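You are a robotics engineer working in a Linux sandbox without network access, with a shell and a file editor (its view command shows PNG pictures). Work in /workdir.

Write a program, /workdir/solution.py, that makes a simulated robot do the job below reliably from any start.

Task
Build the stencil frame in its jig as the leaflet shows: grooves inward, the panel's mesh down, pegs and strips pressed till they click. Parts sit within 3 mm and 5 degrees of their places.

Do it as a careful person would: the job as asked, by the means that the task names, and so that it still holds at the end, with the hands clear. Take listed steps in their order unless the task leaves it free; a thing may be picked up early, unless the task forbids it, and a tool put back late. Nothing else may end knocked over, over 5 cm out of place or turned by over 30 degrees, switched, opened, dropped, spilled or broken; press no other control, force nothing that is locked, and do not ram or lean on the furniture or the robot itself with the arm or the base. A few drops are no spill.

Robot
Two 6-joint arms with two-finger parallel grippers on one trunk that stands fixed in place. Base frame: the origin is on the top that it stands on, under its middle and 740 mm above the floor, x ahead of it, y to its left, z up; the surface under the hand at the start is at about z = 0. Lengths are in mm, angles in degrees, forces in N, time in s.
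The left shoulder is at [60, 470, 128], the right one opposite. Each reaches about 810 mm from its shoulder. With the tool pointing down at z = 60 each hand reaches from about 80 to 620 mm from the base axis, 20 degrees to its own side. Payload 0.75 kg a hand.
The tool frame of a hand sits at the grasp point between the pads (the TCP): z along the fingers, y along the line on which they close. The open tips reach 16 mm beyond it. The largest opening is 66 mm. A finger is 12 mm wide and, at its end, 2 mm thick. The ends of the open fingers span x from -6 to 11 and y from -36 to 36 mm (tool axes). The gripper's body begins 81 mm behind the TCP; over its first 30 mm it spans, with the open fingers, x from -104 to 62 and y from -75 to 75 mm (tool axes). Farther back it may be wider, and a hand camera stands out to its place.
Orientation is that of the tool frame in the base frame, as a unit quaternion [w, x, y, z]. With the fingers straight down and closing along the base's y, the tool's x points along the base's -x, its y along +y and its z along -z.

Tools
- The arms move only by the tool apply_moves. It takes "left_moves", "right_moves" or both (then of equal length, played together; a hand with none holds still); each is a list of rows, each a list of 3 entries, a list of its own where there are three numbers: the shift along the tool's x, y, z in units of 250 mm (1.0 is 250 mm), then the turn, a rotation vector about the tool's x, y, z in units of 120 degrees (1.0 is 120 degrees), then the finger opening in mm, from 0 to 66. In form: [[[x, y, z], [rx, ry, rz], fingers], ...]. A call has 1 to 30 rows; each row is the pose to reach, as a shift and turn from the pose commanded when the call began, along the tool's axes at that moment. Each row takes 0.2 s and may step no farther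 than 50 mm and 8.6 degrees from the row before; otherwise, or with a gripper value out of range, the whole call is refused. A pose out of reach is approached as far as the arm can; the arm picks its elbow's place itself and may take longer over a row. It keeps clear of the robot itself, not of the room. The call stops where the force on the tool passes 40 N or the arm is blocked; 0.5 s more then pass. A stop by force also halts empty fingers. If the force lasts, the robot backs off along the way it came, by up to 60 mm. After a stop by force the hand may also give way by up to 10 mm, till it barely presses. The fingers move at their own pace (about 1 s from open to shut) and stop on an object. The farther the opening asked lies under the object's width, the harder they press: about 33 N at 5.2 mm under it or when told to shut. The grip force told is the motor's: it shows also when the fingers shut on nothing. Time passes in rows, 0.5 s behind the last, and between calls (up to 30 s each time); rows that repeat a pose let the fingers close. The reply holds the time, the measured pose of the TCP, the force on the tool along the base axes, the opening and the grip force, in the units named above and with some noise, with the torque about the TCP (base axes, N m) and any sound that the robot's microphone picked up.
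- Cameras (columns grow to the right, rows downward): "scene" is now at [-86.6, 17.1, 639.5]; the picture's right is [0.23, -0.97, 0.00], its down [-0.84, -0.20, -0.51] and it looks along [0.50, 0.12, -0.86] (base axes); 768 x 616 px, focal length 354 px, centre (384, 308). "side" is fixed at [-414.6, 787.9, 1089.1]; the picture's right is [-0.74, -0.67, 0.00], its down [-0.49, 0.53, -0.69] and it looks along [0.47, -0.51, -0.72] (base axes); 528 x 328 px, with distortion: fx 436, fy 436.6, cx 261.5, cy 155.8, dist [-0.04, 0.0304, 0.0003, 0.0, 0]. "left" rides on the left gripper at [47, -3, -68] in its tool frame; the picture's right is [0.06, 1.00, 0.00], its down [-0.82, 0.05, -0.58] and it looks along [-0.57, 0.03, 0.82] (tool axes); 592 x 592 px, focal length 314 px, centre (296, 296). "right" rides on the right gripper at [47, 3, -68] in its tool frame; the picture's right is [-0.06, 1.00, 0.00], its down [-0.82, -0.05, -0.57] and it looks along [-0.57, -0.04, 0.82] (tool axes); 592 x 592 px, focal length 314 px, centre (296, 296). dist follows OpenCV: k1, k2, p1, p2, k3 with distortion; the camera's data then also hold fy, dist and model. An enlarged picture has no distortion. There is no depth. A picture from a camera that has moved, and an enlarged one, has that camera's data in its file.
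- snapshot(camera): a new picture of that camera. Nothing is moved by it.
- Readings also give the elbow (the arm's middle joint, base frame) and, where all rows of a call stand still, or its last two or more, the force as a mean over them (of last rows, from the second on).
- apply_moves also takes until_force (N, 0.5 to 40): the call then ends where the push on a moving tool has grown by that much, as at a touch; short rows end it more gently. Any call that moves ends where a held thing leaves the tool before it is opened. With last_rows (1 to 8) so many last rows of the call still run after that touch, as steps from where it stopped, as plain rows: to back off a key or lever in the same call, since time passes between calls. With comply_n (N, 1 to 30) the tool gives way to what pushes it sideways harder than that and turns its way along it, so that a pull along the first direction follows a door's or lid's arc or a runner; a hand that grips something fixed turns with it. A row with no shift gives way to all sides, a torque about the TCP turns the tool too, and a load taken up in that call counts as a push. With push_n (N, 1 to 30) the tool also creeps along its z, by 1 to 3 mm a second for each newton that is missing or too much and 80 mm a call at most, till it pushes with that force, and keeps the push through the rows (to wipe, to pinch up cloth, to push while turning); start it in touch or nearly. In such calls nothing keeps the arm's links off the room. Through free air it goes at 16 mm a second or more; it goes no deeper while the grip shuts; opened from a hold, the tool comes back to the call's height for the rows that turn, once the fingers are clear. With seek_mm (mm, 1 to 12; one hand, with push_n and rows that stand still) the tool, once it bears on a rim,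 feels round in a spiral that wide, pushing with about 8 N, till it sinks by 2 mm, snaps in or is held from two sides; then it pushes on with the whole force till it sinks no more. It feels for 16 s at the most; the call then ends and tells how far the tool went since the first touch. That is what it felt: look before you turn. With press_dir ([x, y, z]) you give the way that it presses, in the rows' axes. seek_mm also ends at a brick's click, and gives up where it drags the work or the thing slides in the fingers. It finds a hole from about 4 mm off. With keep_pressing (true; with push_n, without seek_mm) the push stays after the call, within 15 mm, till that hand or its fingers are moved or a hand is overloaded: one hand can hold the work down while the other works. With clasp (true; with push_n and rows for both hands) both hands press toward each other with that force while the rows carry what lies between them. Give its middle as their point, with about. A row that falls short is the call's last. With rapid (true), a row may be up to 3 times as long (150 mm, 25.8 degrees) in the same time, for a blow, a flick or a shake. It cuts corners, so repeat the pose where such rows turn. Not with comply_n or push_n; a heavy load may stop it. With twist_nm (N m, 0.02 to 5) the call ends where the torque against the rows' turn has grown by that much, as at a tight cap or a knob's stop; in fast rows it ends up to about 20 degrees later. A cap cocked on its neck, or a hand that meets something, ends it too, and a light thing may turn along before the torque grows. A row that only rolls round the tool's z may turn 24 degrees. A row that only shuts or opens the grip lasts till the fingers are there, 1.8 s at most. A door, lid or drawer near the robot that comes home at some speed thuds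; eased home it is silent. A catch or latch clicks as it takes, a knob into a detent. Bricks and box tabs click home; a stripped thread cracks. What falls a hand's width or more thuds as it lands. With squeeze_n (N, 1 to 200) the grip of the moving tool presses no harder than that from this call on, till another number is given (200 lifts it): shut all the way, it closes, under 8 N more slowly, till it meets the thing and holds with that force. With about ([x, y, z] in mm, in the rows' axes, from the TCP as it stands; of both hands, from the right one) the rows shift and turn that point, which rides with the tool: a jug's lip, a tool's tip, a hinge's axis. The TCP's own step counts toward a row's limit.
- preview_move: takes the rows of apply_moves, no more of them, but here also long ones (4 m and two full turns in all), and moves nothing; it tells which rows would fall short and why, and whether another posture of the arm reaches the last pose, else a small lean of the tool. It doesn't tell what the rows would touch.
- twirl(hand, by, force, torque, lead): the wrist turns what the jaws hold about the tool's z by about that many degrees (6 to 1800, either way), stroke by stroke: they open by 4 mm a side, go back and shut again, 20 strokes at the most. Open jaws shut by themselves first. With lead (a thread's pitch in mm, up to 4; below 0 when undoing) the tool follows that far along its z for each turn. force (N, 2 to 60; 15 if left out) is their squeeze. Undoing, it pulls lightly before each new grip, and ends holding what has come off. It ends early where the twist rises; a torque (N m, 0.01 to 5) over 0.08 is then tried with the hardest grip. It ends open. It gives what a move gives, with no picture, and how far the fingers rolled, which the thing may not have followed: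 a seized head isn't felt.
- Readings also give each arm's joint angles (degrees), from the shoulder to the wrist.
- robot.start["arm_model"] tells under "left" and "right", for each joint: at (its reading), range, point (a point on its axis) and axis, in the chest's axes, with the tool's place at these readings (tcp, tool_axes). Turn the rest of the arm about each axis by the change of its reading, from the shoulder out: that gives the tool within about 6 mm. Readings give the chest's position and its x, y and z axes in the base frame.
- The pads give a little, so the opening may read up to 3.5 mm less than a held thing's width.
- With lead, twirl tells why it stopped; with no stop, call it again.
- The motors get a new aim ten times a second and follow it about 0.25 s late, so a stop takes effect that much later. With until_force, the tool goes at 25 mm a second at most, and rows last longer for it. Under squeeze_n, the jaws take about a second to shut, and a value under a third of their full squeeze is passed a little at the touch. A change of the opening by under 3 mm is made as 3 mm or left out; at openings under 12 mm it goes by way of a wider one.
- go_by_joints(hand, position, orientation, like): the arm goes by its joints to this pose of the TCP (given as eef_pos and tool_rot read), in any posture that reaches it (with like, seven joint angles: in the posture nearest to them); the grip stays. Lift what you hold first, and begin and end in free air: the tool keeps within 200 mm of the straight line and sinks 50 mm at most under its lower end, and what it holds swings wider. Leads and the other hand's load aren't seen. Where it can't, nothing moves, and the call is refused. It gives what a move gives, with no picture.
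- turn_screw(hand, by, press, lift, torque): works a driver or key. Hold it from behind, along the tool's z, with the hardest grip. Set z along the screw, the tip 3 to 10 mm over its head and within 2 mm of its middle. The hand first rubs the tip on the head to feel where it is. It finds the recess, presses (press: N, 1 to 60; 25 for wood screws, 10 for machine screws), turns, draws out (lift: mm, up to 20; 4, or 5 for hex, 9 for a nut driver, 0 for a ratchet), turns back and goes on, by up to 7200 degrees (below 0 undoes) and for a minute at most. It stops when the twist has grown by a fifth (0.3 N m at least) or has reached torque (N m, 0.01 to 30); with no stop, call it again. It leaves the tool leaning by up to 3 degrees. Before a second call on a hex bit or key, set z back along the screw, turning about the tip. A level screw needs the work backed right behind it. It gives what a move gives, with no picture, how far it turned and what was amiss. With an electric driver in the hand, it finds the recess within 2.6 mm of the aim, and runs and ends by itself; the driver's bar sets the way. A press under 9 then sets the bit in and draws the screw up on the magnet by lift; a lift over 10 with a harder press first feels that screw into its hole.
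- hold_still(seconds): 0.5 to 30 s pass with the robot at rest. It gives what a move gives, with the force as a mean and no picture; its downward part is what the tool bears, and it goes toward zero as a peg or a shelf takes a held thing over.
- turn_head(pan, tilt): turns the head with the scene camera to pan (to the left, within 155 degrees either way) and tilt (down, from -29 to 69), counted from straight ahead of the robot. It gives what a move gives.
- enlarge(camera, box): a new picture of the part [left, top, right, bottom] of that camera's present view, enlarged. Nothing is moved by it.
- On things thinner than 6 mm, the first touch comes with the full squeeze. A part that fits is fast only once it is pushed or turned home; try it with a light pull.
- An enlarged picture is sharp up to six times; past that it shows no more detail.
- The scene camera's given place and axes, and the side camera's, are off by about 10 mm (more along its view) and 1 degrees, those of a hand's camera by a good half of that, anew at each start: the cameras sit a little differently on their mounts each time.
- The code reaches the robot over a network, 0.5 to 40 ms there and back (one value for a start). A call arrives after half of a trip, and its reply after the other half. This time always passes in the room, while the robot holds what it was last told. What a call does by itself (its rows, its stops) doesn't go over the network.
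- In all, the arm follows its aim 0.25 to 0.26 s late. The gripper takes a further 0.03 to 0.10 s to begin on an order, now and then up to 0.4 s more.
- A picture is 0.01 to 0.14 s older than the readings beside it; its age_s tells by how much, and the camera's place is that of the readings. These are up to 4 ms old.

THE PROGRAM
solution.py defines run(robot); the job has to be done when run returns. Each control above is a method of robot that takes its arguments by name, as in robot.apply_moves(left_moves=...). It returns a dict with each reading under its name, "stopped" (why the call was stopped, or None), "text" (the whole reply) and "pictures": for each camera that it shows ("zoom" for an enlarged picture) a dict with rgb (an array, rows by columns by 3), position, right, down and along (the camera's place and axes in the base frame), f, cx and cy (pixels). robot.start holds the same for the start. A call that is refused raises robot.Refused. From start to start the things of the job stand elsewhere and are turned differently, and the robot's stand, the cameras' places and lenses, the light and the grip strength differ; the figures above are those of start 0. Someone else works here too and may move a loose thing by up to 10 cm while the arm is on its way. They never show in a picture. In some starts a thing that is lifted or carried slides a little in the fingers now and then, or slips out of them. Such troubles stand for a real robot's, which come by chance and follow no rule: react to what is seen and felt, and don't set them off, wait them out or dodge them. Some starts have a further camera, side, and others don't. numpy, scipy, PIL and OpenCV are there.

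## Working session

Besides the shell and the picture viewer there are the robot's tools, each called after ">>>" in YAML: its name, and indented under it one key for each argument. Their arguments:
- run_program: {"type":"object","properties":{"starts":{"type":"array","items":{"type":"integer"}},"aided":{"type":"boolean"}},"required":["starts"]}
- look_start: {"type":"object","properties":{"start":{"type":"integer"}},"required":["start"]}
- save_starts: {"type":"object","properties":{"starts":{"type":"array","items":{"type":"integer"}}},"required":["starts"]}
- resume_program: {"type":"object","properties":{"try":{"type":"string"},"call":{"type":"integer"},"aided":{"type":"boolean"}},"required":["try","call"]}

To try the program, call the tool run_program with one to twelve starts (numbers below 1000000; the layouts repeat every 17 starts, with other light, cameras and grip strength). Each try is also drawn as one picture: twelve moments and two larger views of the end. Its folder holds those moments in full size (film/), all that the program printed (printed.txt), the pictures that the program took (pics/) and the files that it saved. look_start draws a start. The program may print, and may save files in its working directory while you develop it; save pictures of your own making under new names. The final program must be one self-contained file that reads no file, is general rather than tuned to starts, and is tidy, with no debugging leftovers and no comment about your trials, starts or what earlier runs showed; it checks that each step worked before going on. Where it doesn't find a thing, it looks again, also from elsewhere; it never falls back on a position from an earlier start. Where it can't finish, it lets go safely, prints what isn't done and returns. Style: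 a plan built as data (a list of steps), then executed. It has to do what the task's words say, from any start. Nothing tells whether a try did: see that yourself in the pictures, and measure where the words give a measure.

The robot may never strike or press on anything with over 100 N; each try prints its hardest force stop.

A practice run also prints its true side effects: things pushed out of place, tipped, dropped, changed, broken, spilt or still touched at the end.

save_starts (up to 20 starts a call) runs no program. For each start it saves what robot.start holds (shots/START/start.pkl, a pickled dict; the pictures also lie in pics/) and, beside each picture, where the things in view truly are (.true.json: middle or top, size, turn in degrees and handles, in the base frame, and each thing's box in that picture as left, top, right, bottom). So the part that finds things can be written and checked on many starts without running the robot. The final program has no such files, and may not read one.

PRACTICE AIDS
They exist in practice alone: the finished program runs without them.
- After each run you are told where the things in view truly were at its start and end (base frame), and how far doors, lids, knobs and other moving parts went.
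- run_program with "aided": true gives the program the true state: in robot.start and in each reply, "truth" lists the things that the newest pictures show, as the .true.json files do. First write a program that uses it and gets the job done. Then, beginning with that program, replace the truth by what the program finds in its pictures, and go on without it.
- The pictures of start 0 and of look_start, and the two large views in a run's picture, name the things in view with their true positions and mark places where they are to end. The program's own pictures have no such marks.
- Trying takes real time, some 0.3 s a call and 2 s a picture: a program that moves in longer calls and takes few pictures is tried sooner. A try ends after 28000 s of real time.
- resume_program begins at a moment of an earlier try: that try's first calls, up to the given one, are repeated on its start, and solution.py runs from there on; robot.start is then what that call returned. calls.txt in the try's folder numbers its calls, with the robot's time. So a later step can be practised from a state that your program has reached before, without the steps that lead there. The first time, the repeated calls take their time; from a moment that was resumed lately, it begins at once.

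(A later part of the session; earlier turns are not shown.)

```bash
cd /workdir && cat src/0_head.py src/a_math.py src/b_shape.py src/c_parts.py
```

```text
import functools
import itertools
import math

import cv2
import numpy as np
from scipy.spatial import ConvexHull
from scipy.spatial.transform import Rotation
# ---------------------------------------------------------------- poses

def turn(vec):
    """Rotation matrix of a rotation vector in degrees."""
    return cv2.Rodrigues(np.radians(np.asarray(vec, float)))[0]


def turn_vec(rot):
    """Rotation vector, in degrees, of a rotation matrix."""
    return Rotation.from_matrix(rot).as_rotvec(degrees=True)


def rot_x(angle):
    c, s = math.cos(math.radians(angle)), math.sin(math.radians(angle))
    return np.array([[1, 0, 0], [0, c, -s], [0, s, c]])


def rot_y(angle):
    c, s = math.cos(math.radians(angle)), math.sin(math.radians(angle))
    return np.array([[c, 0, s], [0, 1, 0], [-s, 0, c]])


def rot_z(angle):
    c, s = math.cos(math.radians(angle)), math.sin(math.radians(angle))
    return np.array([[c, -s, 0], [s, c, 0], [0, 0, 1]])


def pose(rot=None, at=(0, 0, 0)):
    out = np.eye(4)
    out[:3, 3] = at
    if rot is not None:
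        out[:3, :3] = rot
    return out


def inverse(p):
    return pose(p[:3, :3].T, -p[:3, :3].T @ p[:3, 3])


def carry(p, points):
    """Points of the frame p, expressed in the frame that p is given in."""
    return np.asarray(points, float) @ p[:3, :3].T + p[:3, 3]


def shifted(p, by):
    return pose(p[:3, :3], p[:3, 3] + by)


def nudged(p, step):
    """p shifted by step[:3] and turned about its own origin by step[3:], both in the outer axes."""
    return pose(turn(step[3:6]) @ p[:3, :3], p[:3, 3] + step[:3])


def gap(a, b):
    """The step for which nudged(a, step) is b."""
    return np.r_[b[:3, 3] - a[:3, 3], turn_vec(b[:3, :3] @ a[:3, :3].T)]


def unit(v):
    v = np.asarray(v, float)
    return v / np.maximum(np.linalg.norm(v, axis=-1, keepdims=True), 1e-12)


def angle_between(a, b):
    return math.degrees(math.acos(np.clip(unit(a) @ unit(b), -1, 1)))


def least_turn(a, b):
    """The smallest rotation that takes direction a to direction b."""
    axis = np.cross(a, b)
    if np.linalg.norm(axis) < 1e-9:
        axis = np.cross(a, [0.6, 0.8, 0.1])
    return turn(unit(axis) * angle_between(a, b))


def wrapped(angle):
    return (angle + 180) % 360 - 180


norm = np.linalg.norm
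UP = np.array([0., 0., 1.])
DOWN = np.diag([-1., 1., -1.])
# ---------------------------------------------------------------- solid models

class Solid:
    """A convex body between two outlines that have equally many corners."""

    def __init__(self, low, high, bevel=0.0, edged=True):
        low, high = np.array(low, float), np.array(high, float)
        self.corners = np.vstack([low, high])
        self.bevel = bevel
        planes = ConvexHull(self.corners).equations
        self.planes = planes[np.unique(planes.round(5) + 0.0, axis=0, return_index=True)[1]]
        rims = [(o[i - 1], o[i]) for o in (low, high) for i in range(len(o))]
        self.edges = rims + list(zip(low, high)) if edged else []


def outline(x0, x1, y0, y1, z):
    return [(x0, y0, z), (x1, y0, z), (x1, y1, z), (x0, y1, z)]


def block(x0, x1, y0, y1, z0, z1, **how):
    return Solid(outline(x0, x1, y0, y1, z0), outline(x0, x1, y0, y1, z1), **how)


def drum(x, y, radius, z0, z1, top_radius=None):
    ring = np.array([(math.cos(a), math.sin(a), 0) for a in np.arange(12) * math.pi / 6])
    return Solid(ring * radius + (x, y, z0), ring * (top_radius or radius) + (x, y, z1), edged=False)


def rim(x, y, z, radius, up, outward=1, bevel=0.0, count=40):
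    """Edge samples of a circular rim; up and outward tell on which sides of it the air is."""
    a = np.arange(count) * 2 * math.pi / count
    out = np.c_[np.cos(a), np.sin(a), 0 * a]
    air = unit(out * outward + up * UP)
    centre = out * radius + (x, y, z) - air * bevel * math.sqrt(2)
    return np.c_[centre, np.cross(UP, out), air, np.tile([math.sqrt(.5), bevel, 0], (count, 1))]


def flank(radius, z0, z1, count=10):
    """Edge samples of the two outlines of a cylinder about the z axis."""
    return np.array([(0, 0, z, 0, 0, 1, 0, 0, 0, 1, radius, side)
                     for side in (1, -1) for z in np.linspace(z0, z1, count)])


class Shape:
    """A union of solids, less some hollows, with samples along its edges.

    An edge sample is a row: point, tangent, direction into the air, cosine of
    half the angle that the material fills, radius of the rounding, side.
    """

    def __init__(self, solids, hollows=(), round_edges=(), colour=None, step=2.0):
        self.solids, self.hollows, self.colour = list(solids), list(hollows), colour
        most = max(len(s.planes) for s in self.solids)
        self.planes = np.array([np.resize(s.planes, (most, 4)) for s in self.solids])
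        corners = np.vstack([s.corners for s in self.solids])
        self.low, self.high = corners.min(0), corners.max(0)
        self.centre, self.radius = (self.low + self.high) / 2, norm(self.high - self.low) / 2
        self.box = np.array(list(itertools.product(*zip(self.low, self.high))))
        self.corners = corners
        self.edges = np.vstack([self._straight_edges(step)] + list(round_edges))

    def _filled(self, points):
        def within(solids):
            return np.any([(points @ s.planes[:, :3].T + s.planes[:, 3]).max(-1) < 1e-6 for s in solids], axis=0)
        return within(self.solids) & ~within(self.hollows) if self.hollows else within(self.solids)

    def _straight_edges(self, step):
        rows = []
        for solid in self.solids + self.hollows:
            for a, b in solid.edges:
                length = norm(b - a) - 2 * solid.bevel - 1.0
                count = int(length / step + 0.37) + 1
                if length > 0.5:
                    along = ((np.arange(count) + 0.5) / count - 0.5) * length
                    rows += [np.r_[(a + b) / 2 + s * unit(b - a), unit(b - a), solid.bevel] for s in along]
        if not rows:
            return np.zeros((0, 12))
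        rows = np.array(rows)
        point, tangent, bevel = rows[:, :3], rows[:, 3:6], rows[:, 6]
        u = unit(np.cross(tangent, np.eye(3)[np.abs(tangent).argmin(1)]))
        a = (np.arange(24) + 0.5) * math.pi / 12
        ring = u[:, None] * np.cos(a)[:, None] + np.cross(tangent, u)[:, None] * np.sin(a)[:, None]
        filled = self._filled(point[:, None] + 0.1 * ring)
        share = filled.sum(1)
        air = -unit((ring * filled[..., None]).sum(1))
        rows = np.c_[point - air * bevel[:, None] * math.sqrt(2), tangent, air,
                     np.cos(share * math.pi / 24), bevel, 0 * bevel]
        rows = rows[(share > 1) & (share < 23) & (np.abs(share - 12) > 1)]
        return rows[np.sort(np.unique(rows[:, :3].round(2), axis=0, return_index=True)[1])]

    def distance(self, points):
        """A lower bound of each point's distance from the shape; below 0 inside."""
        return (self.planes[..., :3] @ points.T + self.planes[..., 3:]).max(1).min(0)

    def hides(self, points, eye, grow):
        """Which points the shape, grown by so many mm, hides from the eye."""
        start = self.planes[..., :3] @ points.T + self.planes[..., 3:] - grow
        end = (self.planes[..., :3] @ eye + self.planes[..., 3] - grow)[..., None]
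        cut = start / np.where(np.abs(start - end) < 1e-9, 1e-9, start - end)
        enter = np.where(start > 0, np.where(end > 0, 2, cut), 0).max(1)
        leave = np.where((end > 0) & (start <= 0), cut, 1).min(1)
        return (enter < leave).any(0)
# ---------------------------------------------------------------- the kit and the gripper

SLOT_Y = 5.05       # a bar's slots lie this far from its middle, on the side of its groove
FLOOR = 23.0        # height of the jig's floor
BOARD_TOP = 9.0


def slot(x):
    return block(x - 30.5, x + 30.5, SLOT_Y - 3.1, SLOT_Y + 3.1, 0, 10)


def make_long_bar():
    return Shape([block(-130, 130, -17, 17, -10, 0), block(-95, 95, -17, 17, 0, 5), block(-95, 95, -17, 12, 5, 10)],
                 [slot(-45), slot(45)], [rim(x, 0, 0, 4.5, 1, -1, count=24) for x in (-113, 113)], 'wood')


def make_short_bar():
    return Shape([block(-65.3, 65.3, -17, 17, -10, 0), block(-100, 100, -17, 17, 0, 5), block(-100, 100, -17, 12, 5, 10),
                  block(71, 100, 12, 17, 5, 10), block(-100, -71, 12, 17, 5, 10)],
                 [slot(0)], [rim(x, 0, 10, 4.5, 1, -1, count=24) for x in (-83, 83)], 'wood')


def make_panel():
    def ring(x, y, z0, z1):
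        return [block(-x, x, 59.4, y, z0, z1), block(-x, x, -y, -59.4, z0, z1),
                block(89.5, x, -59.4, 59.4, z0, z1), block(-x, -89.5, -59.4, 59.4, z0, z1)]
    shape = Shape(ring(99.5, 69.5, 6, 10) + ring(94.5, 64.3, -10, 6) + [block(-89.5, 89.5, -59.4, 59.4, -10, -9)], step=3)
    shape.edges = shape.edges[shape.edges[:, 2] > 9]       # the walls mirror their surroundings
    return shape


def make_peg():
    return Shape([drum(0, 0, 9, 3, 15), drum(0, 0, 3.9, -13, 3), drum(0, 0, 2.7, -15, -13, 3.9)], [],
                 [rim(0, 0, 15, 9, 1, bevel=2.0), rim(0, 0, 3, 9, -1), rim(0, 0, -15, 2.7, -1, count=16),
                  flank(9, 3.5, 12.5), flank(3.9, -12.5, 2.5)], 'black')


def make_strip():
    tip = Solid(outline(-28.8, 28.8, -1.85, 1.85, -8.5), outline(-30, 30, -2.6, 2.6, -6.8))
    return Shape([block(-34, 34, -11.5, 11.5, 0.5, 8.5, bevel=1.0), block(-30, 30, -2.6, 2.6, -6.8, 0.5), tip],
                 colour='blue', step=1.5)


def make_corners():
    def profile(inner, outer):
        return [(inner, FLOOR), (outer, FLOOR), (outer, 32), (inner + 3, 32), (inner, 27.8)]
    solids = []
    for mirror in itertools.product((1, -1), (1, -1), (1,)):
        solids.append(Solid(*[np.array([(x, y, z) for x, z in profile(131, 144.2)]) * mirror for y in (69.9, 114.1)]))
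        solids.append(Solid(*[np.array([(x, y, z) for y, z in profile(101, 114.1)]) * mirror for x in (100, 130.2)]))
    return Shape(solids, colour='yellow', step=3)


def make_racks():
    return Shape([block(x - 36, x + 36, y - 9, y + 9, BOARD_TOP, 19.5) for x, y in RACK_SLOTS]
                 + [block(198.5, 398.5, -149, -121, BOARD_TOP, 22.6)],
                 [block(x - 31.2, x + 31.2, y - 3.2, y + 3.2, 10, 19.5) for x, y in RACK_SLOTS], [], 'wood', step=4)


def make_fingers(opening):
    """Both fingers in the tool's axes; only the straight ends have edges that are fitted."""
    sections = [(16, -4.95, 4.95, 0, 2.1), (-24, -18, 13.9, 3.6, 17.4), (-38, -23, 26, 4.5, 23), (-81, -27, 27, 5, 26)]
    solids = []
    for side in (1, -1):
        cuts = [np.array(outline(x0, x1, y0 + opening / 2, y1 + opening / 2, z)) * (1, side, 1)
                for z, x0, x1, y0, y1 in sections]
        solids += [Solid(cuts[i + 1], cuts[i], edged=i == 0) for i in range(3)]
        solids[-3].edges = solids[-3].edges[4:]
    return Shape(solids, colour='black', step=1.0)


@functools.lru_cache(maxsize=None)
def fingers_at(tenths):
    return make_fingers(tenths / 10)


RACK_SLOTS = list(itertools.product((235, 355), (-75, -28, 19)))
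SHAPES = {'long bar': make_long_bar(), 'short bar': make_short_bar(), 'panel': make_panel(),
          'peg': make_peg(), 'strip': make_strip()}
CORNERS, RACKS = make_corners(), make_racks()
PLATES = Shape([block(-146, 146, -116, 116, BOARD_TOP, FLOOR, bevel=0.8), block(-440, 440, -165, 165, 0, BOARD_TOP, bevel=0.8)],
               step=8)
FIXTURE = (CORNERS, RACKS, PLATES)
PALM = Shape([block(-24, 24, -76, 76, -112, -72), block(24, 62, -11, 11, -90, -60), block(-104, -24, -33, 33, -130, -81),
              block(-36, 36, -36, 36, -230, -112)], step=50)
```

```bash
cd /workdir && cat src/d_fit.py dev/load.py dev/kin0.py dev/sheet.py
```

```text
# ---------------------------------------------------------------- fitting models to pictures

class View:
    """A picture, and the pose of its camera in the frame that things are fitted in."""

    def __init__(self, picture, camera=None):
        self.rgb = picture['rgb']
        self.f, self.centre = picture['f'], np.array([picture['cx'], picture['cy']]) - 0.5
        self.size = np.array(self.rgb.shape[1::-1])
        axes = np.c_[picture['right'], picture['down'], picture['along']]
        self.told = pose(Rotation.from_matrix(axes).as_matrix(), picture['position'])
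        self.camera = self.told if camera is None else camera
        self.image = cv2.GaussianBlur(self.rgb.astype(np.float32), (0, 0), 0.8)

    def project(self, local):
        """Pixels of points that are given in the camera's axes."""
        return local[..., :2] / np.maximum(local[..., 2:], 1.0) * self.f + self.centre

    def pixels(self, points):
        return self.project(carry(inverse(self.camera), points))

    def on_level(self, pixel, z):
        """The point at height z that a pixel shows."""
        ray = self.camera[:3, :3] @ np.r_[(np.asarray(pixel) - self.centre) / self.f, 1]
        return self.camera[:3, 3] + ray * (z - self.camera[2, 3]) / ray[2]

    def sample(self, pixels):
        pixels = pixels.astype(np.float32)
        return cv2.remap(self.image, pixels[..., 0], pixels[..., 1], cv2.INTER_LINEAR, borderMode=cv2.BORDER_REPLICATE)


def ramp(value, low, high):
    return np.clip((value - low) / (high - low), 0, 1)


def likeness(colour, rgb):
    """How well pixels match a material, from 0 to 1."""
    r, g, b = np.moveaxis(rgb, -1, 0) + 6.0
    if colour == 'blue':
        return ramp(b / r, 1.45, 1.9) * ramp(b / g, 1.15, 1.35)
    if colour == 'yellow':
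        return ramp(g / b, 1.7, 2.4) * ramp(g / r, 0.68, 0.76)
    if colour == 'wood':
        return np.maximum(ramp(r / b, 1.08, 1.25) * ramp(r / g, 1.0, 1.06) * ramp(g / b, 0.95, 1.05), ramp(r, 225, 245))
    if colour == 'pink':
        return ramp(r / g, 1.5, 1.8) * ramp(b / g, 0.95, 1.15)
    if colour == 'black':
        return ramp(g + r, 260, 160) * ramp(np.maximum(b, r) / g, 1.5, 1.3)
    return np.ones_like(r)


class Trace:
    """The edges that a shape should show in a view, and the picture's edges near each of them."""

    def __init__(self, view, shape, seen, others, reach, most=220):
        self.view = view
        edges, eye = shape.edges, inverse(seen)[:3, 3]
        tangent, air, fill, bevel, side = edges[:, 3:6], edges[:, 6:9], edges[:, 9], edges[:, 10], edges[:, 11]
        sight = eye - edges[:, :3]
        across = np.cross(tangent, unit(sight))
        foreshort = norm(across, axis=1)
        across = unit(across)
        toward = np.cross(across, tangent)
        facing = (toward * air).sum(1)
        across *= np.where(side != 0, side, np.where((across * air).sum(1) < 0, -1, 1))[:, None]
        contour = np.abs(facing) < fill
        lean = np.clip(bevel / np.maximum(norm(sight, axis=1) * foreshort, 1e-6), 0, 0.9)[:, None]
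        point = edges[:, :3] + bevel[:, None] * (across * np.sqrt(1 - lean ** 2) + toward * lean)
        local = carry(seen, point)
        pixel = view.project(local)
        ok = (contour | ((facing > fill) & (bevel == 0))) & (foreshort > 0.3) & (local[:, 2] > 15)
        index = np.flatnonzero(ok & ((pixel > 4) & (pixel < view.size - 5)).all(1))
        index = index[np.linspace(0, len(index) - 1, min(len(index), 2 * most)).astype(int)]
        index = index[~shape.hides(point[index], eye, -0.3 - 0.2 * min(bevel.max(), 1.5))]
        self.expected = len(index)
        for other, other_seen, margin in others:
            back = inverse(other_seen)
            there = carry(back, local[index])
            ray = unit(there - back[:3, 3])
            if len(index) and norm(np.cross(ray, other.centre - back[:3, 3]), axis=1).min() < other.radius + margin:
                index = index[~other.hides(there, back[:3, 3], margin)]
        self.open_share = len(index) / max(self.expected, 1)
        index = index[np.linspace(0, len(index) - 1, min(len(index), most)).astype(int)]
        self.index, self.point, self.contour = index, point[index], contour[index]
        self.count = len(index)
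        if self.count:
            pixel = pixel[index]
            along = unit(view.project(carry(seen, self.point + 0.1 * tangent[index])) - pixel)
            normal = np.c_[along[:, 1], -along[:, 0]]
            outward = view.project(carry(seen, self.point + 0.1 * across[index])) - pixel
            self.normal = normal * np.sign((normal * outward).sum(1))[:, None]
            self.pixel, self.scale = pixel, view.f / norm(local[index], axis=1)
            self._search(shape.colour, along, reach)

    def _search(self, colour, along, reach):
        """Up to three edges of the picture across each sample, with their merits."""
        span = max(reach * np.median(self.scale), 3.5)
        pitch = max(1.0, span / 22)
        half = int(span / pitch) + 4
        steps = np.arange(-half, half + 1) * pitch
        grid = self.pixel[:, None] + self.normal[:, None] * steps[:, None]
        line = sum(self.view.sample(grid + along[:, None] * s) for s in (-2, 0, 2)) / 3
        slope = norm(line[:, 2:] - line[:, :-2], axis=2)
        like = likeness(colour, line)
        before, here, after = slope[:, 1:-3], slope[:, 2:-2], slope[:, 3:-1]
        inner, outer = np.maximum(like[:, :-6], like[:, 1:-5]), np.minimum(like[:, 6:], like[:, 5:-1])
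        contrast = here / (line[:, 3:-3].mean(2) + 25)
        merit = contrast ** 2 / (contrast ** 2 + 0.06 ** 2) * (0.7 + 0.3 * ramp(contrast, 0, 0.5))
        merit *= 0.03 + np.where(self.contour[:, None], inner, np.maximum(inner, outer))
        if colour in ('blue', 'yellow'):
            merit *= np.where(self.contour[:, None], 1 - 0.6 * outer, 1)
        merit *= (here >= before) & (here > after)
        best = np.argsort(-merit, axis=1)[:, :3]
        rows = np.arange(self.count)[:, None]
        fine = 0.5 * (before - after) / np.minimum(before - 2 * here + after, -1e-6)
        self.offset = steps[3:-3][best] + np.clip(fine[rows, best], -0.5, 0.5) * pitch
        self.merit = merit[rows, best]

    def moved(self, seen):
        """How far, in pixels, each sample moves across its edge if the shape is seen so."""
        return ((self.view.project(carry(seen, self.point)) - self.pixel) * self.normal).sum(1)

    def match(self, moved, spread):
        """Residual, weight and support of each sample for a tolerance in mm."""
        sigma = np.maximum(spread * self.scale, 0.6)[:, None]
        miss = self.offset - moved[:, None]
        belief = self.merit * np.exp(-0.5 * (miss / sigma) ** 2)
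        total = belief.sum(1)
        return (belief * miss).sum(1) / (total + 1e-9), total / (total + 0.15) / sigma[:, 0] ** 2, belief.max(1)


def solve(layout, sigma, reach, finest=0.2, start=None, prior=None):
    """Finds the parameters for which the edges of some shapes lie on those of the pictures.

    layout(x) lists (view, shape, pose of the shape in the camera, others that may hide it);
    sigma is how far each parameter is expected from 0; prior(x) gives further residuals.
    Returns the parameters, their covariance and each entry's share of edges found.
    """
    sigma = np.asarray(sigma, float)
    x = np.zeros(len(sigma)) if start is None else np.array(start, float)
    probes = np.diag(np.minimum(sigma, 0.05))
    spread, normal = max(reach / 2, finest), np.diag(sigma ** -2.0)
    for last in itertools.count():
        traces = [Trace(*entry, reach=2.5 * spread) for entry in layout(x)]
        live = [i for i, t in enumerate(traces) if t.count]
        if not live:
            return x, np.diag(sigma ** 2), traces
        tried = [layout(x + d) for d in probes]
        slopes = [np.array([traces[i].moved(t[i][2]) for t in tried]).T / probes.diagonal() for i in live]
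        if prior is not None:
            rest = prior(x)
            bend = np.array([prior(x + d) - rest for d in probes]).T / probes.diagonal()
        step = np.zeros(len(x))
        for _ in range(5):
            normal, pull = np.diag(sigma ** -2.0), -(x + step) / sigma ** 2
            if prior is not None:
                normal, pull = normal + bend.T @ bend, pull - bend.T @ (rest + bend @ step)
            for i, slope in zip(live, slopes):
                miss, weight, _ = traces[i].match(slope @ step, spread)
                weight = weight * max(0.5, min(spread, 4.0))
                normal, pull = normal + slope.T @ (slope * weight[:, None]), pull + slope.T @ (weight * miss)
            step += np.linalg.solve(normal, pull)
        x = x + step
        if spread <= finest:
            break
        spread = max(spread * 0.6, finest)
    traces = [Trace(*entry, reach=1.5) for entry in layout(x)]
    return x, np.linalg.inv(normal), traces


def support(traces, spread=0.4):
    """The share of the expected edges that the pictures show."""
    found = [t.match(np.zeros(t.count), spread)[2] for t in traces if t.count]
    return float(np.concatenate(found).mean()) if found else 0.0
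import glob,pickle,sys,time,json,os
_G=globals()
for _f in sorted(glob.glob('/workdir/src/*.py')): exec(compile(open(_f).read(),_f,'exec'),_G)
from sheet import sheet,pics
np.set_printoptions(precision=2,suppress=True,linewidth=170)
def draw(traces,k=1,gamma=.7,spread=.3):
    v=traces[0].view; im=(255*(v.rgb/255.)**gamma).astype(np.uint8)
    im=cv2.resize(im,None,fx=k,fy=k,interpolation=cv2.INTER_CUBIC)
    for t in traces:
        if not t.count or t.view is not v: continue
        s=t.match(np.zeros(t.count),spread)[2]
        for p,q in zip(t.pixel,s): cv2.circle(im,tuple((((p+.5)*k-.5)*16).round().astype(int).tolist()),20,(0,255,0) if q>.3 else (255,0,0),-1,cv2.LINE_AA,4)
    return im
import numpy as np, pickle, time
from scipy.spatial.transform import Rotation as Rot
def rv(v): return Rot.from_rotvec(np.asarray(v,float),degrees=True).as_matrix()
def lg(R): return Rot.from_matrix(R).as_rotvec(degrees=True)
def T(R=None,p=(0,0,0)):
    M=np.eye(4); M[:3,3]=p
    if R is not None: M[:3,:3]=R
    return M
def inv(M): return T(M[:3,:3].T,-M[:3,:3].T@M[:3,3])
def Rx(a): return rv([a,0,0])
def Ry(a): return rv([0,a,0])
def Rz(a): return rv([0,0,a])
DOWN=np.diag([-1.,1,-1])
SH={'left':np.array([60,470,128.]),'right':np.array([60,-470,128.])}
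SG={'left':np.array([-1,1,1,-1,1,-1.]),'right':np.ones(6)}
L3=199.74
def fk(h,q):
    R1=Rz(q[0]); R2=R1@Ry(q[1]); R3=R2@Ry(q[2]); R=R3@Rz(q[3])@Ry(q[4])@Rz(q[5])
    return T(R,SH[h]+R2@[59.55,0,300]+R3@[0,0,300]+R@[0,0,L3])
def ik(h,M,flip=False):
    w=M[:3,3]-L3*M[:3,2]-SH[h]
    q0=np.degrees(np.arctan2(w[1],w[0])); r=np.hypot(w[0],w[1]); d=np.hypot(r,w[2]); a=np.hypot(59.55,300); off=np.degrees(np.arctan2(59.55,300))
    c=(d*d-a*a-9e4)/(600*a)
    if abs(c)>1: return None
    e=np.arccos(c); s=np.degrees(np.arctan2(r,w[2])-np.arctan2(300*np.sin(e),a+300*c))
    q1=s-off; q2=np.degrees(e)+off
    W=(Rz(q0)@Ry(q1+q2)).T@M[:3,:3]
    sg=-1 if flip else 1
    q4=sg*np.degrees(np.arccos(np.clip(W[2,2],-1,1))); q3=np.degrees(np.arctan2(sg*W[1,2],sg*W[0,2])); q5=np.degrees(np.arctan2(sg*W[2,1],-sg*W[2,0]))
    return np.array([q0,q1,q2,q3,q4,q5])
def readq(r,h): return np.delete(np.array(r[h+'_joint angles']),2)*SG[h]
def readT(r,h):
    q=r[h+'_tool_rot']; return T(Rot.from_quat([q[1],q[2],q[3],q[0]]).as_matrix(),r[h+'_eef_pos'])
def quat(R):
    q=Rot.from_matrix(R).as_quat(); return [float(q[3]),float(q[0]),float(q[1]),float(q[2])]
class Bot:
    def __init__(s,robot):
        s.r=robot; s.last=robot.start; s.cmd={h:readT(robot.start,h) for h in SH}; s.g={h:66 for h in SH}; s.log=[]
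    def goj(s,h,M,q=None):
        if q is None: q=ik(h,M)
        like=list(map(float,np.insert(q*SG[h],2,0)))
        r=s.r.go_by_joints(hand=h,position=list(map(float,M[:3,3])),orientation=quat(M[:3,:3]),like=like)
        s.cmd[h]=M.copy(); s.last=r; s.rec('goj',h); return r
    def rec(s,k,h,**kw): s.log.append(dict(kind=k,h=h,cmd={a:b.copy() for a,b in s.cmd.items()},r={a:b for a,b in s.last.items() if a not in('pictures','text')},**kw))
    def rows(s,h,Ms,g=None,**kw):
        if g is not None: s.g[h]=g
        I=inv(s.cmd[h]); rows=[]
        for M in Ms:
            D=I@M; rows.append([list(map(float,D[:3,3]/250)),list(map(float,lg(D[:3,:3])/120)),float(s.g[h])])
        r=s.r.apply_moves(**{h+'_moves':rows},**kw); s.cmd[h]=Ms[-1].copy(); s.last=r; s.rec('rows',h); return r
    def line(s,h,M,step=40,ang=8,g=None,hold=0,**kw):
        A=s.cmd[h]; w=lg(A[:3,:3].T@M[:3,:3]); d=M[:3,3]-A[:3,3]
        n=int(max(1,np.ceil(np.linalg.norm(d)/step),np.ceil(np.linalg.norm(w)/ang)))
        Ms=[T(A[:3,:3]@rv(w*(i+1)/n),A[:3,3]+d*(i+1)/n) for i in range(n)]+[M]*hold
        for i in range(0,len(Ms),30): r=s.rows(h,Ms[i:i+30],g,**kw)
        return r
    def snap(s,cam,box=None,tag=''):
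        r=s.r.snapshot(camera=cam) if box is None else s.r.enlarge(camera=cam,box=[float(b) for b in box])
        p=r['pictures'][cam if box is None else 'zoom']
        s.rec('pic',cam,pic={a:b for a,b in p.items()},tag=tag,truth=r.get('truth')); return p
    def save(s,n='log.pkl'): pickle.dump(s.log,open(n,'wb'))
import pickle,sys,numpy as np,cv2
def sheet(ims,out='/workdir/pics/m.png',cols=3,w=512,labels=None):
    rows=(len(ims)+cols-1)//cols
    hs=[int(i.shape[0]*w/i.shape[1]) for i in ims]; H=max(hs)
    W=np.zeros((rows*H,cols*w,3),np.uint8)
    for k,i in enumerate(ims):
        t=cv2.resize(np.ascontiguousarray(i),(w,hs[k]),interpolation=cv2.INTER_AREA)
        if labels: cv2.putText(t,str(labels[k]),(4,16),0,.5,(255,255,0),1,cv2.LINE_AA)
        W[k//cols*H:k//cols*H+hs[k],k%cols*w:k%cols*w+w]=t
    cv2.imwrite(out,W[...,::-1])
def pics(run): return [l for l in pickle.load(open(f'/workdir/runs/{run}/log.pkl','rb')) if l['kind']=='pic']
```

```bash
cd /workdir && cat dev/armdata.py solution.py; cat shots/0/*/000_scene.true.json 2>/dev/null | head -50; ls shots/0 shots/0/pics; ls runs/008_start2 runs/008_start2/pics | head -30
```

```text
from load import *
import kin0
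def calib(entries,h):
    vs=[View(p['pic']) for p in entries]; sh=[make_fingers(p['r'][h+'_grip_width']) for p in entries]
    s0=inverse(vs[0].told)@kin0.readT(entries[0]['r'],h)
    f=lambda x:[(v,s,nudged(s0,x),[]) for v,s in zip(vs,sh)]
    best=max((solve(f,[5,5,5,.4,.4,.4],3,start=[a,b,0,0,0,0],finest=.12) for a in(-4,0,4) for b in (-4,0,4)),key=lambda r:support(r[2],.15))
    return inverse(f(best[0])[0][2]),inverse(s0),support(best[2],.15)
if __name__=='__main__':
  out={}
  for run in ('008_start2','008_start9'):
    P=pics(run); F=pose(rot_z(-90),[370,80,0]); ims=[]
    for h in ('left','right'):
        E=[p for p in P if p['h']==h]
        C,C0,s=calib(E[:6:2],h); print(run,h,'cam',C[:3,3],gap(C0,C),s)
        fg=make_fingers(66); rows=[]
        for p in E:
            v=View(p['pic']); Tm=v.told@inverse(C0); s0=inverse(Tm@C)@F
            def f(x):
                S=pose(turn(x[3:]),x[:3])@s0
                return [(v,sh,S,[(fg,inverse(C),1.5)]+[(o,S,-.1) for o in FIXTURE[:2] if sh is PLATES]) for sh in FIXTURE]
            best=(0,)
            for a,b in ((0,0),(3,0),(-3,0),(0,3),(0,-3)):
                r=solve(f,[10,10,10,3,3,3],14,start=[0,0,0,a,b,0]); s=support(r[2][:1]+r[2][:2])
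                if s>best[0]: best=(s,)+r
                if s>.7: break
            s,x,cov,tr=best; Tt=F@inverse(f(x)[0][2])@inverse(C)
            rows.append(dict(q=kin0.ik(h,Tm),Tm=Tm,Tt=Tt,s=s,cov=cov,tag=p['tag'],cmd=p['cmd'][h],f=p['r'][h+'_ft_force'],C=C))
            if len(rows)%14==1: ims.append(draw(tr))
        out[run,h]=rows
        G=np.array([gap(r['Tm'],r['Tt']) for r in rows if r['s']>.55]); print(len(G),G.mean(0),G.std(0))
  pickle.dump(out,open('/workdir/dev/armdata.pkl','wb')); sheet(ims,w=420)
import sys; sys.path.insert(0,'/workdir/dev')
from kin0 import *
def run(robot):
    b=Bot(robot); rng=np.random.default_rng(1)
    y0=[t for t in robot.start['truth'] if t['name'].startswith('frame')][0]['centre'][1]
    park={'left':T(Rz(90)@DOWN,[100,750,250]),'right':T(Rz(-90)@DOWN,[100,-750,250])}
    for h in park:
        U=b.cmd[h].copy(); U[2,3]=max(U[2,3],250); b.line(h,U)
    for h in park: b.goj(h,park[h])
    b.snap('scene',tag='scene')
    for h,s in (('left',1),('right',-1)):
        n=0
        while n<26:
            tgt=np.array([370+rng.uniform(-110,60),y0+rng.uniform(-60,110) if s>0 else y0+rng.uniform(-330,0),20])
            az=rng.uniform(-180,180); R=Rz(az)@rv(rng.normal(0,1,3)*[12,14,0]+[0,-12,0])@DOWN
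            d=rng.uniform(170,300); tcp=tgt-R@(np.array([47,0,-68.])+d*np.array([-.57,0,.82]))
            M=T(R,tcp); q=ik(h,M)
            if q is None or tcp[2]<85 or abs(q[5])>165 or not 25<q[4]<120 or q[2]<15 or tcp[0]>470 or np.hypot(*tcp[:2])<190 or (M@[-104,0,-100,1])[0]>540 or s*q[0]>0: continue
            U=b.cmd[h].copy(); U[2,3]=max(U[2,3],140); 
            try:
                b.line(h,U); U=M.copy(); U[2,3]=max(U[2,3],140); b.goj(h,U); b.line(h,M)
            except robot.Refused as e: print(e); continue
            b.snap(h,tag='pose'); n+=1
            if n%9==0:
                for k in range(5):
                    b.rows(h,[fk(h,q+rng.choice([-1,1],6)*[1,1.8,1.5,2,2,2])]*2); b.snap(h,tag='wiggle')
        U=b.cmd[h].copy(); U[2,3]=200; b.line(h,U); b.goj(h,park[h])
    b.save()
{"time_s": 0.0, "things": [{"name": "long frame bar", "centre": [233.0, 467.0, 19.0], "size": [260.0, 34.0, 20.0], "yaw": 97.0, "tilt": 0, "foot_top_z": [9.0, 29.0], "box": [146, 279, 273, 306]}, {"name": "short frame bar", "centre": [448.0, -215.0, 19.0], "size": [200.0, 34.0, 20.0], "yaw": -90.0, "tilt": 0, "foot_top_z": [9.0, 29.0], "box": [494, 252, 590, 283]}, {"name": "long frame bar", "centre": [299.0, 380.0, 19.0], "size": [260.0, 34.0, 20.0], "yaw": -90.0, "tilt": 0, "foot_top_z": [9.0, 29.0], "box": [202, 258, 320, 294]}, {"name": "short frame bar", "centre": [510.0, -215.0, 19.0], "size": [200.0, 34.0, 20.0], "yaw": -90.0, "tilt": 0, "foot_top_z": [9.0, 29.0], "box": [495, 232, 588, 260]}, {"name": "stencil panel", "centre": [501.0, 436.0, 19.0], "size": [199.0, 139.0, 20.0], "yaw": -39.0, "tilt": 0, "foot_top_z": [9.0, 29.0], "box": [220, 172, 319, 242]}, {"name": "corner peg", "centre": [153.0, -102.0, 9.0], "size": [18.0, 18.0, 30.0], "yaw": 139.0, "tilt": 92, "foot_top_z":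 [0.0, 19.0], "box": [467, 380, 483, 395]}, {"name": "corner peg", "centre": [142.0, -178.0, 9.0], "size": [18.0, 18.0, 30.0], "yaw": -147.0, "tilt": 92, "foot_top_z": [-3.0, 21.0], "box": [509, 394, 528, 405]}, {"name": "corner peg", "centre": [243.0, -349.0, 18.0], "size": [18.0, 18.0, 30.0], "yaw": 122.0, "tilt": 92, "foot_top_z": [7.0, 29.0], "box": [603, 358, 621, 374]}, {"name": "corner peg", "centre": [295.0, -289.0, 25.0], "size": [18.0, 18.0, 30.0], "yaw": -106.0, "tilt": 0, "foot_top_z": [10.0, 40.0], "box": [576, 327, 589, 338]}, {"name": "locking strip", "centre": [295.0, -155.0, 21.0], "size": [68.0, 23.0, 17.0], "yaw": -90.0, "tilt": 0, "foot_top_z": [12.0, 29.0], "box": [492, 313, 528, 330]}, {"name": "locking strip", "centre": [348.0, -357.0, 18.0], "size": [68.0, 23.0, 17.0], "yaw": 144.0, "tilt": 0, "foot_top_z": [9.0, 26.0], "box": [598, 305, 628, 333]}, {"name": "locking strip", "centre": [342.0, -155.0, 21.0], "size": [68.0, 23.0, 17.0], "yaw": -90.0, "tilt": 0, "foot_top_z": [12.0, 29.0], "box": [494, 294, 529, 310]}, {"name": "locking strip", "centre": [593.0, -218.0, 9.0], "size": [68.0, 23.0, 17.0], "yaw": -170.0, "tilt": 0, "foot_top_z": [0.0, 17.0], "box": [532, 212, 548, 236]}, {"name": "locking strip", "centre": [166.0, -326.0, 9.0], "size": [68.0, 23.0, 17.0], "yaw": 2.0, "tilt": 0, "foot_top_z": [0.0, 17.0], "box": [594, 385, 613, 426]}, {"name": "locking strip", "centre": [389.0, -275.0, 21.0], "size": [68.0, 23.0, 17.0], "yaw": -90.0, "tilt": 0, "foot_top_z": [12.0, 29.0], "box": [553, 286, 589, 302]}, {"name": "frame jig", "centre": [370.0, 80.0, 21.0], "size": [292.0, 232.0, 23.0], "yaw": -90.0, "tilt": 0, "foot_top_z": [9.0, 32.0], "box": [321, 221, 474, 334]}]}shots/0:
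pics
start.pkl

shots/0/pics:
000_left.json
000_left.png
000_left.true.json
000_right.json
000_right.png
000_right.true.json
000_scene.json
000_scene.png
000_scene.true.json
000_side.json
000_side.png
000_side.true.json
runs/008_start2:
calls.txt
film
film.png
log.pkl
pics
printed.txt
solution.py

runs/008_start2/pics:
000_left.json
000_left.png
000_right.json
000_right.png
000_scene.json
000_scene.png
000_side.json
000_side.png
006_scene.json
006_scene.png
010_left.json
010_left.png
015_left.json
015_left.png
019_left.json
019_left.png
024_left.json
024_left.png
029_left.json
029_left.png
```

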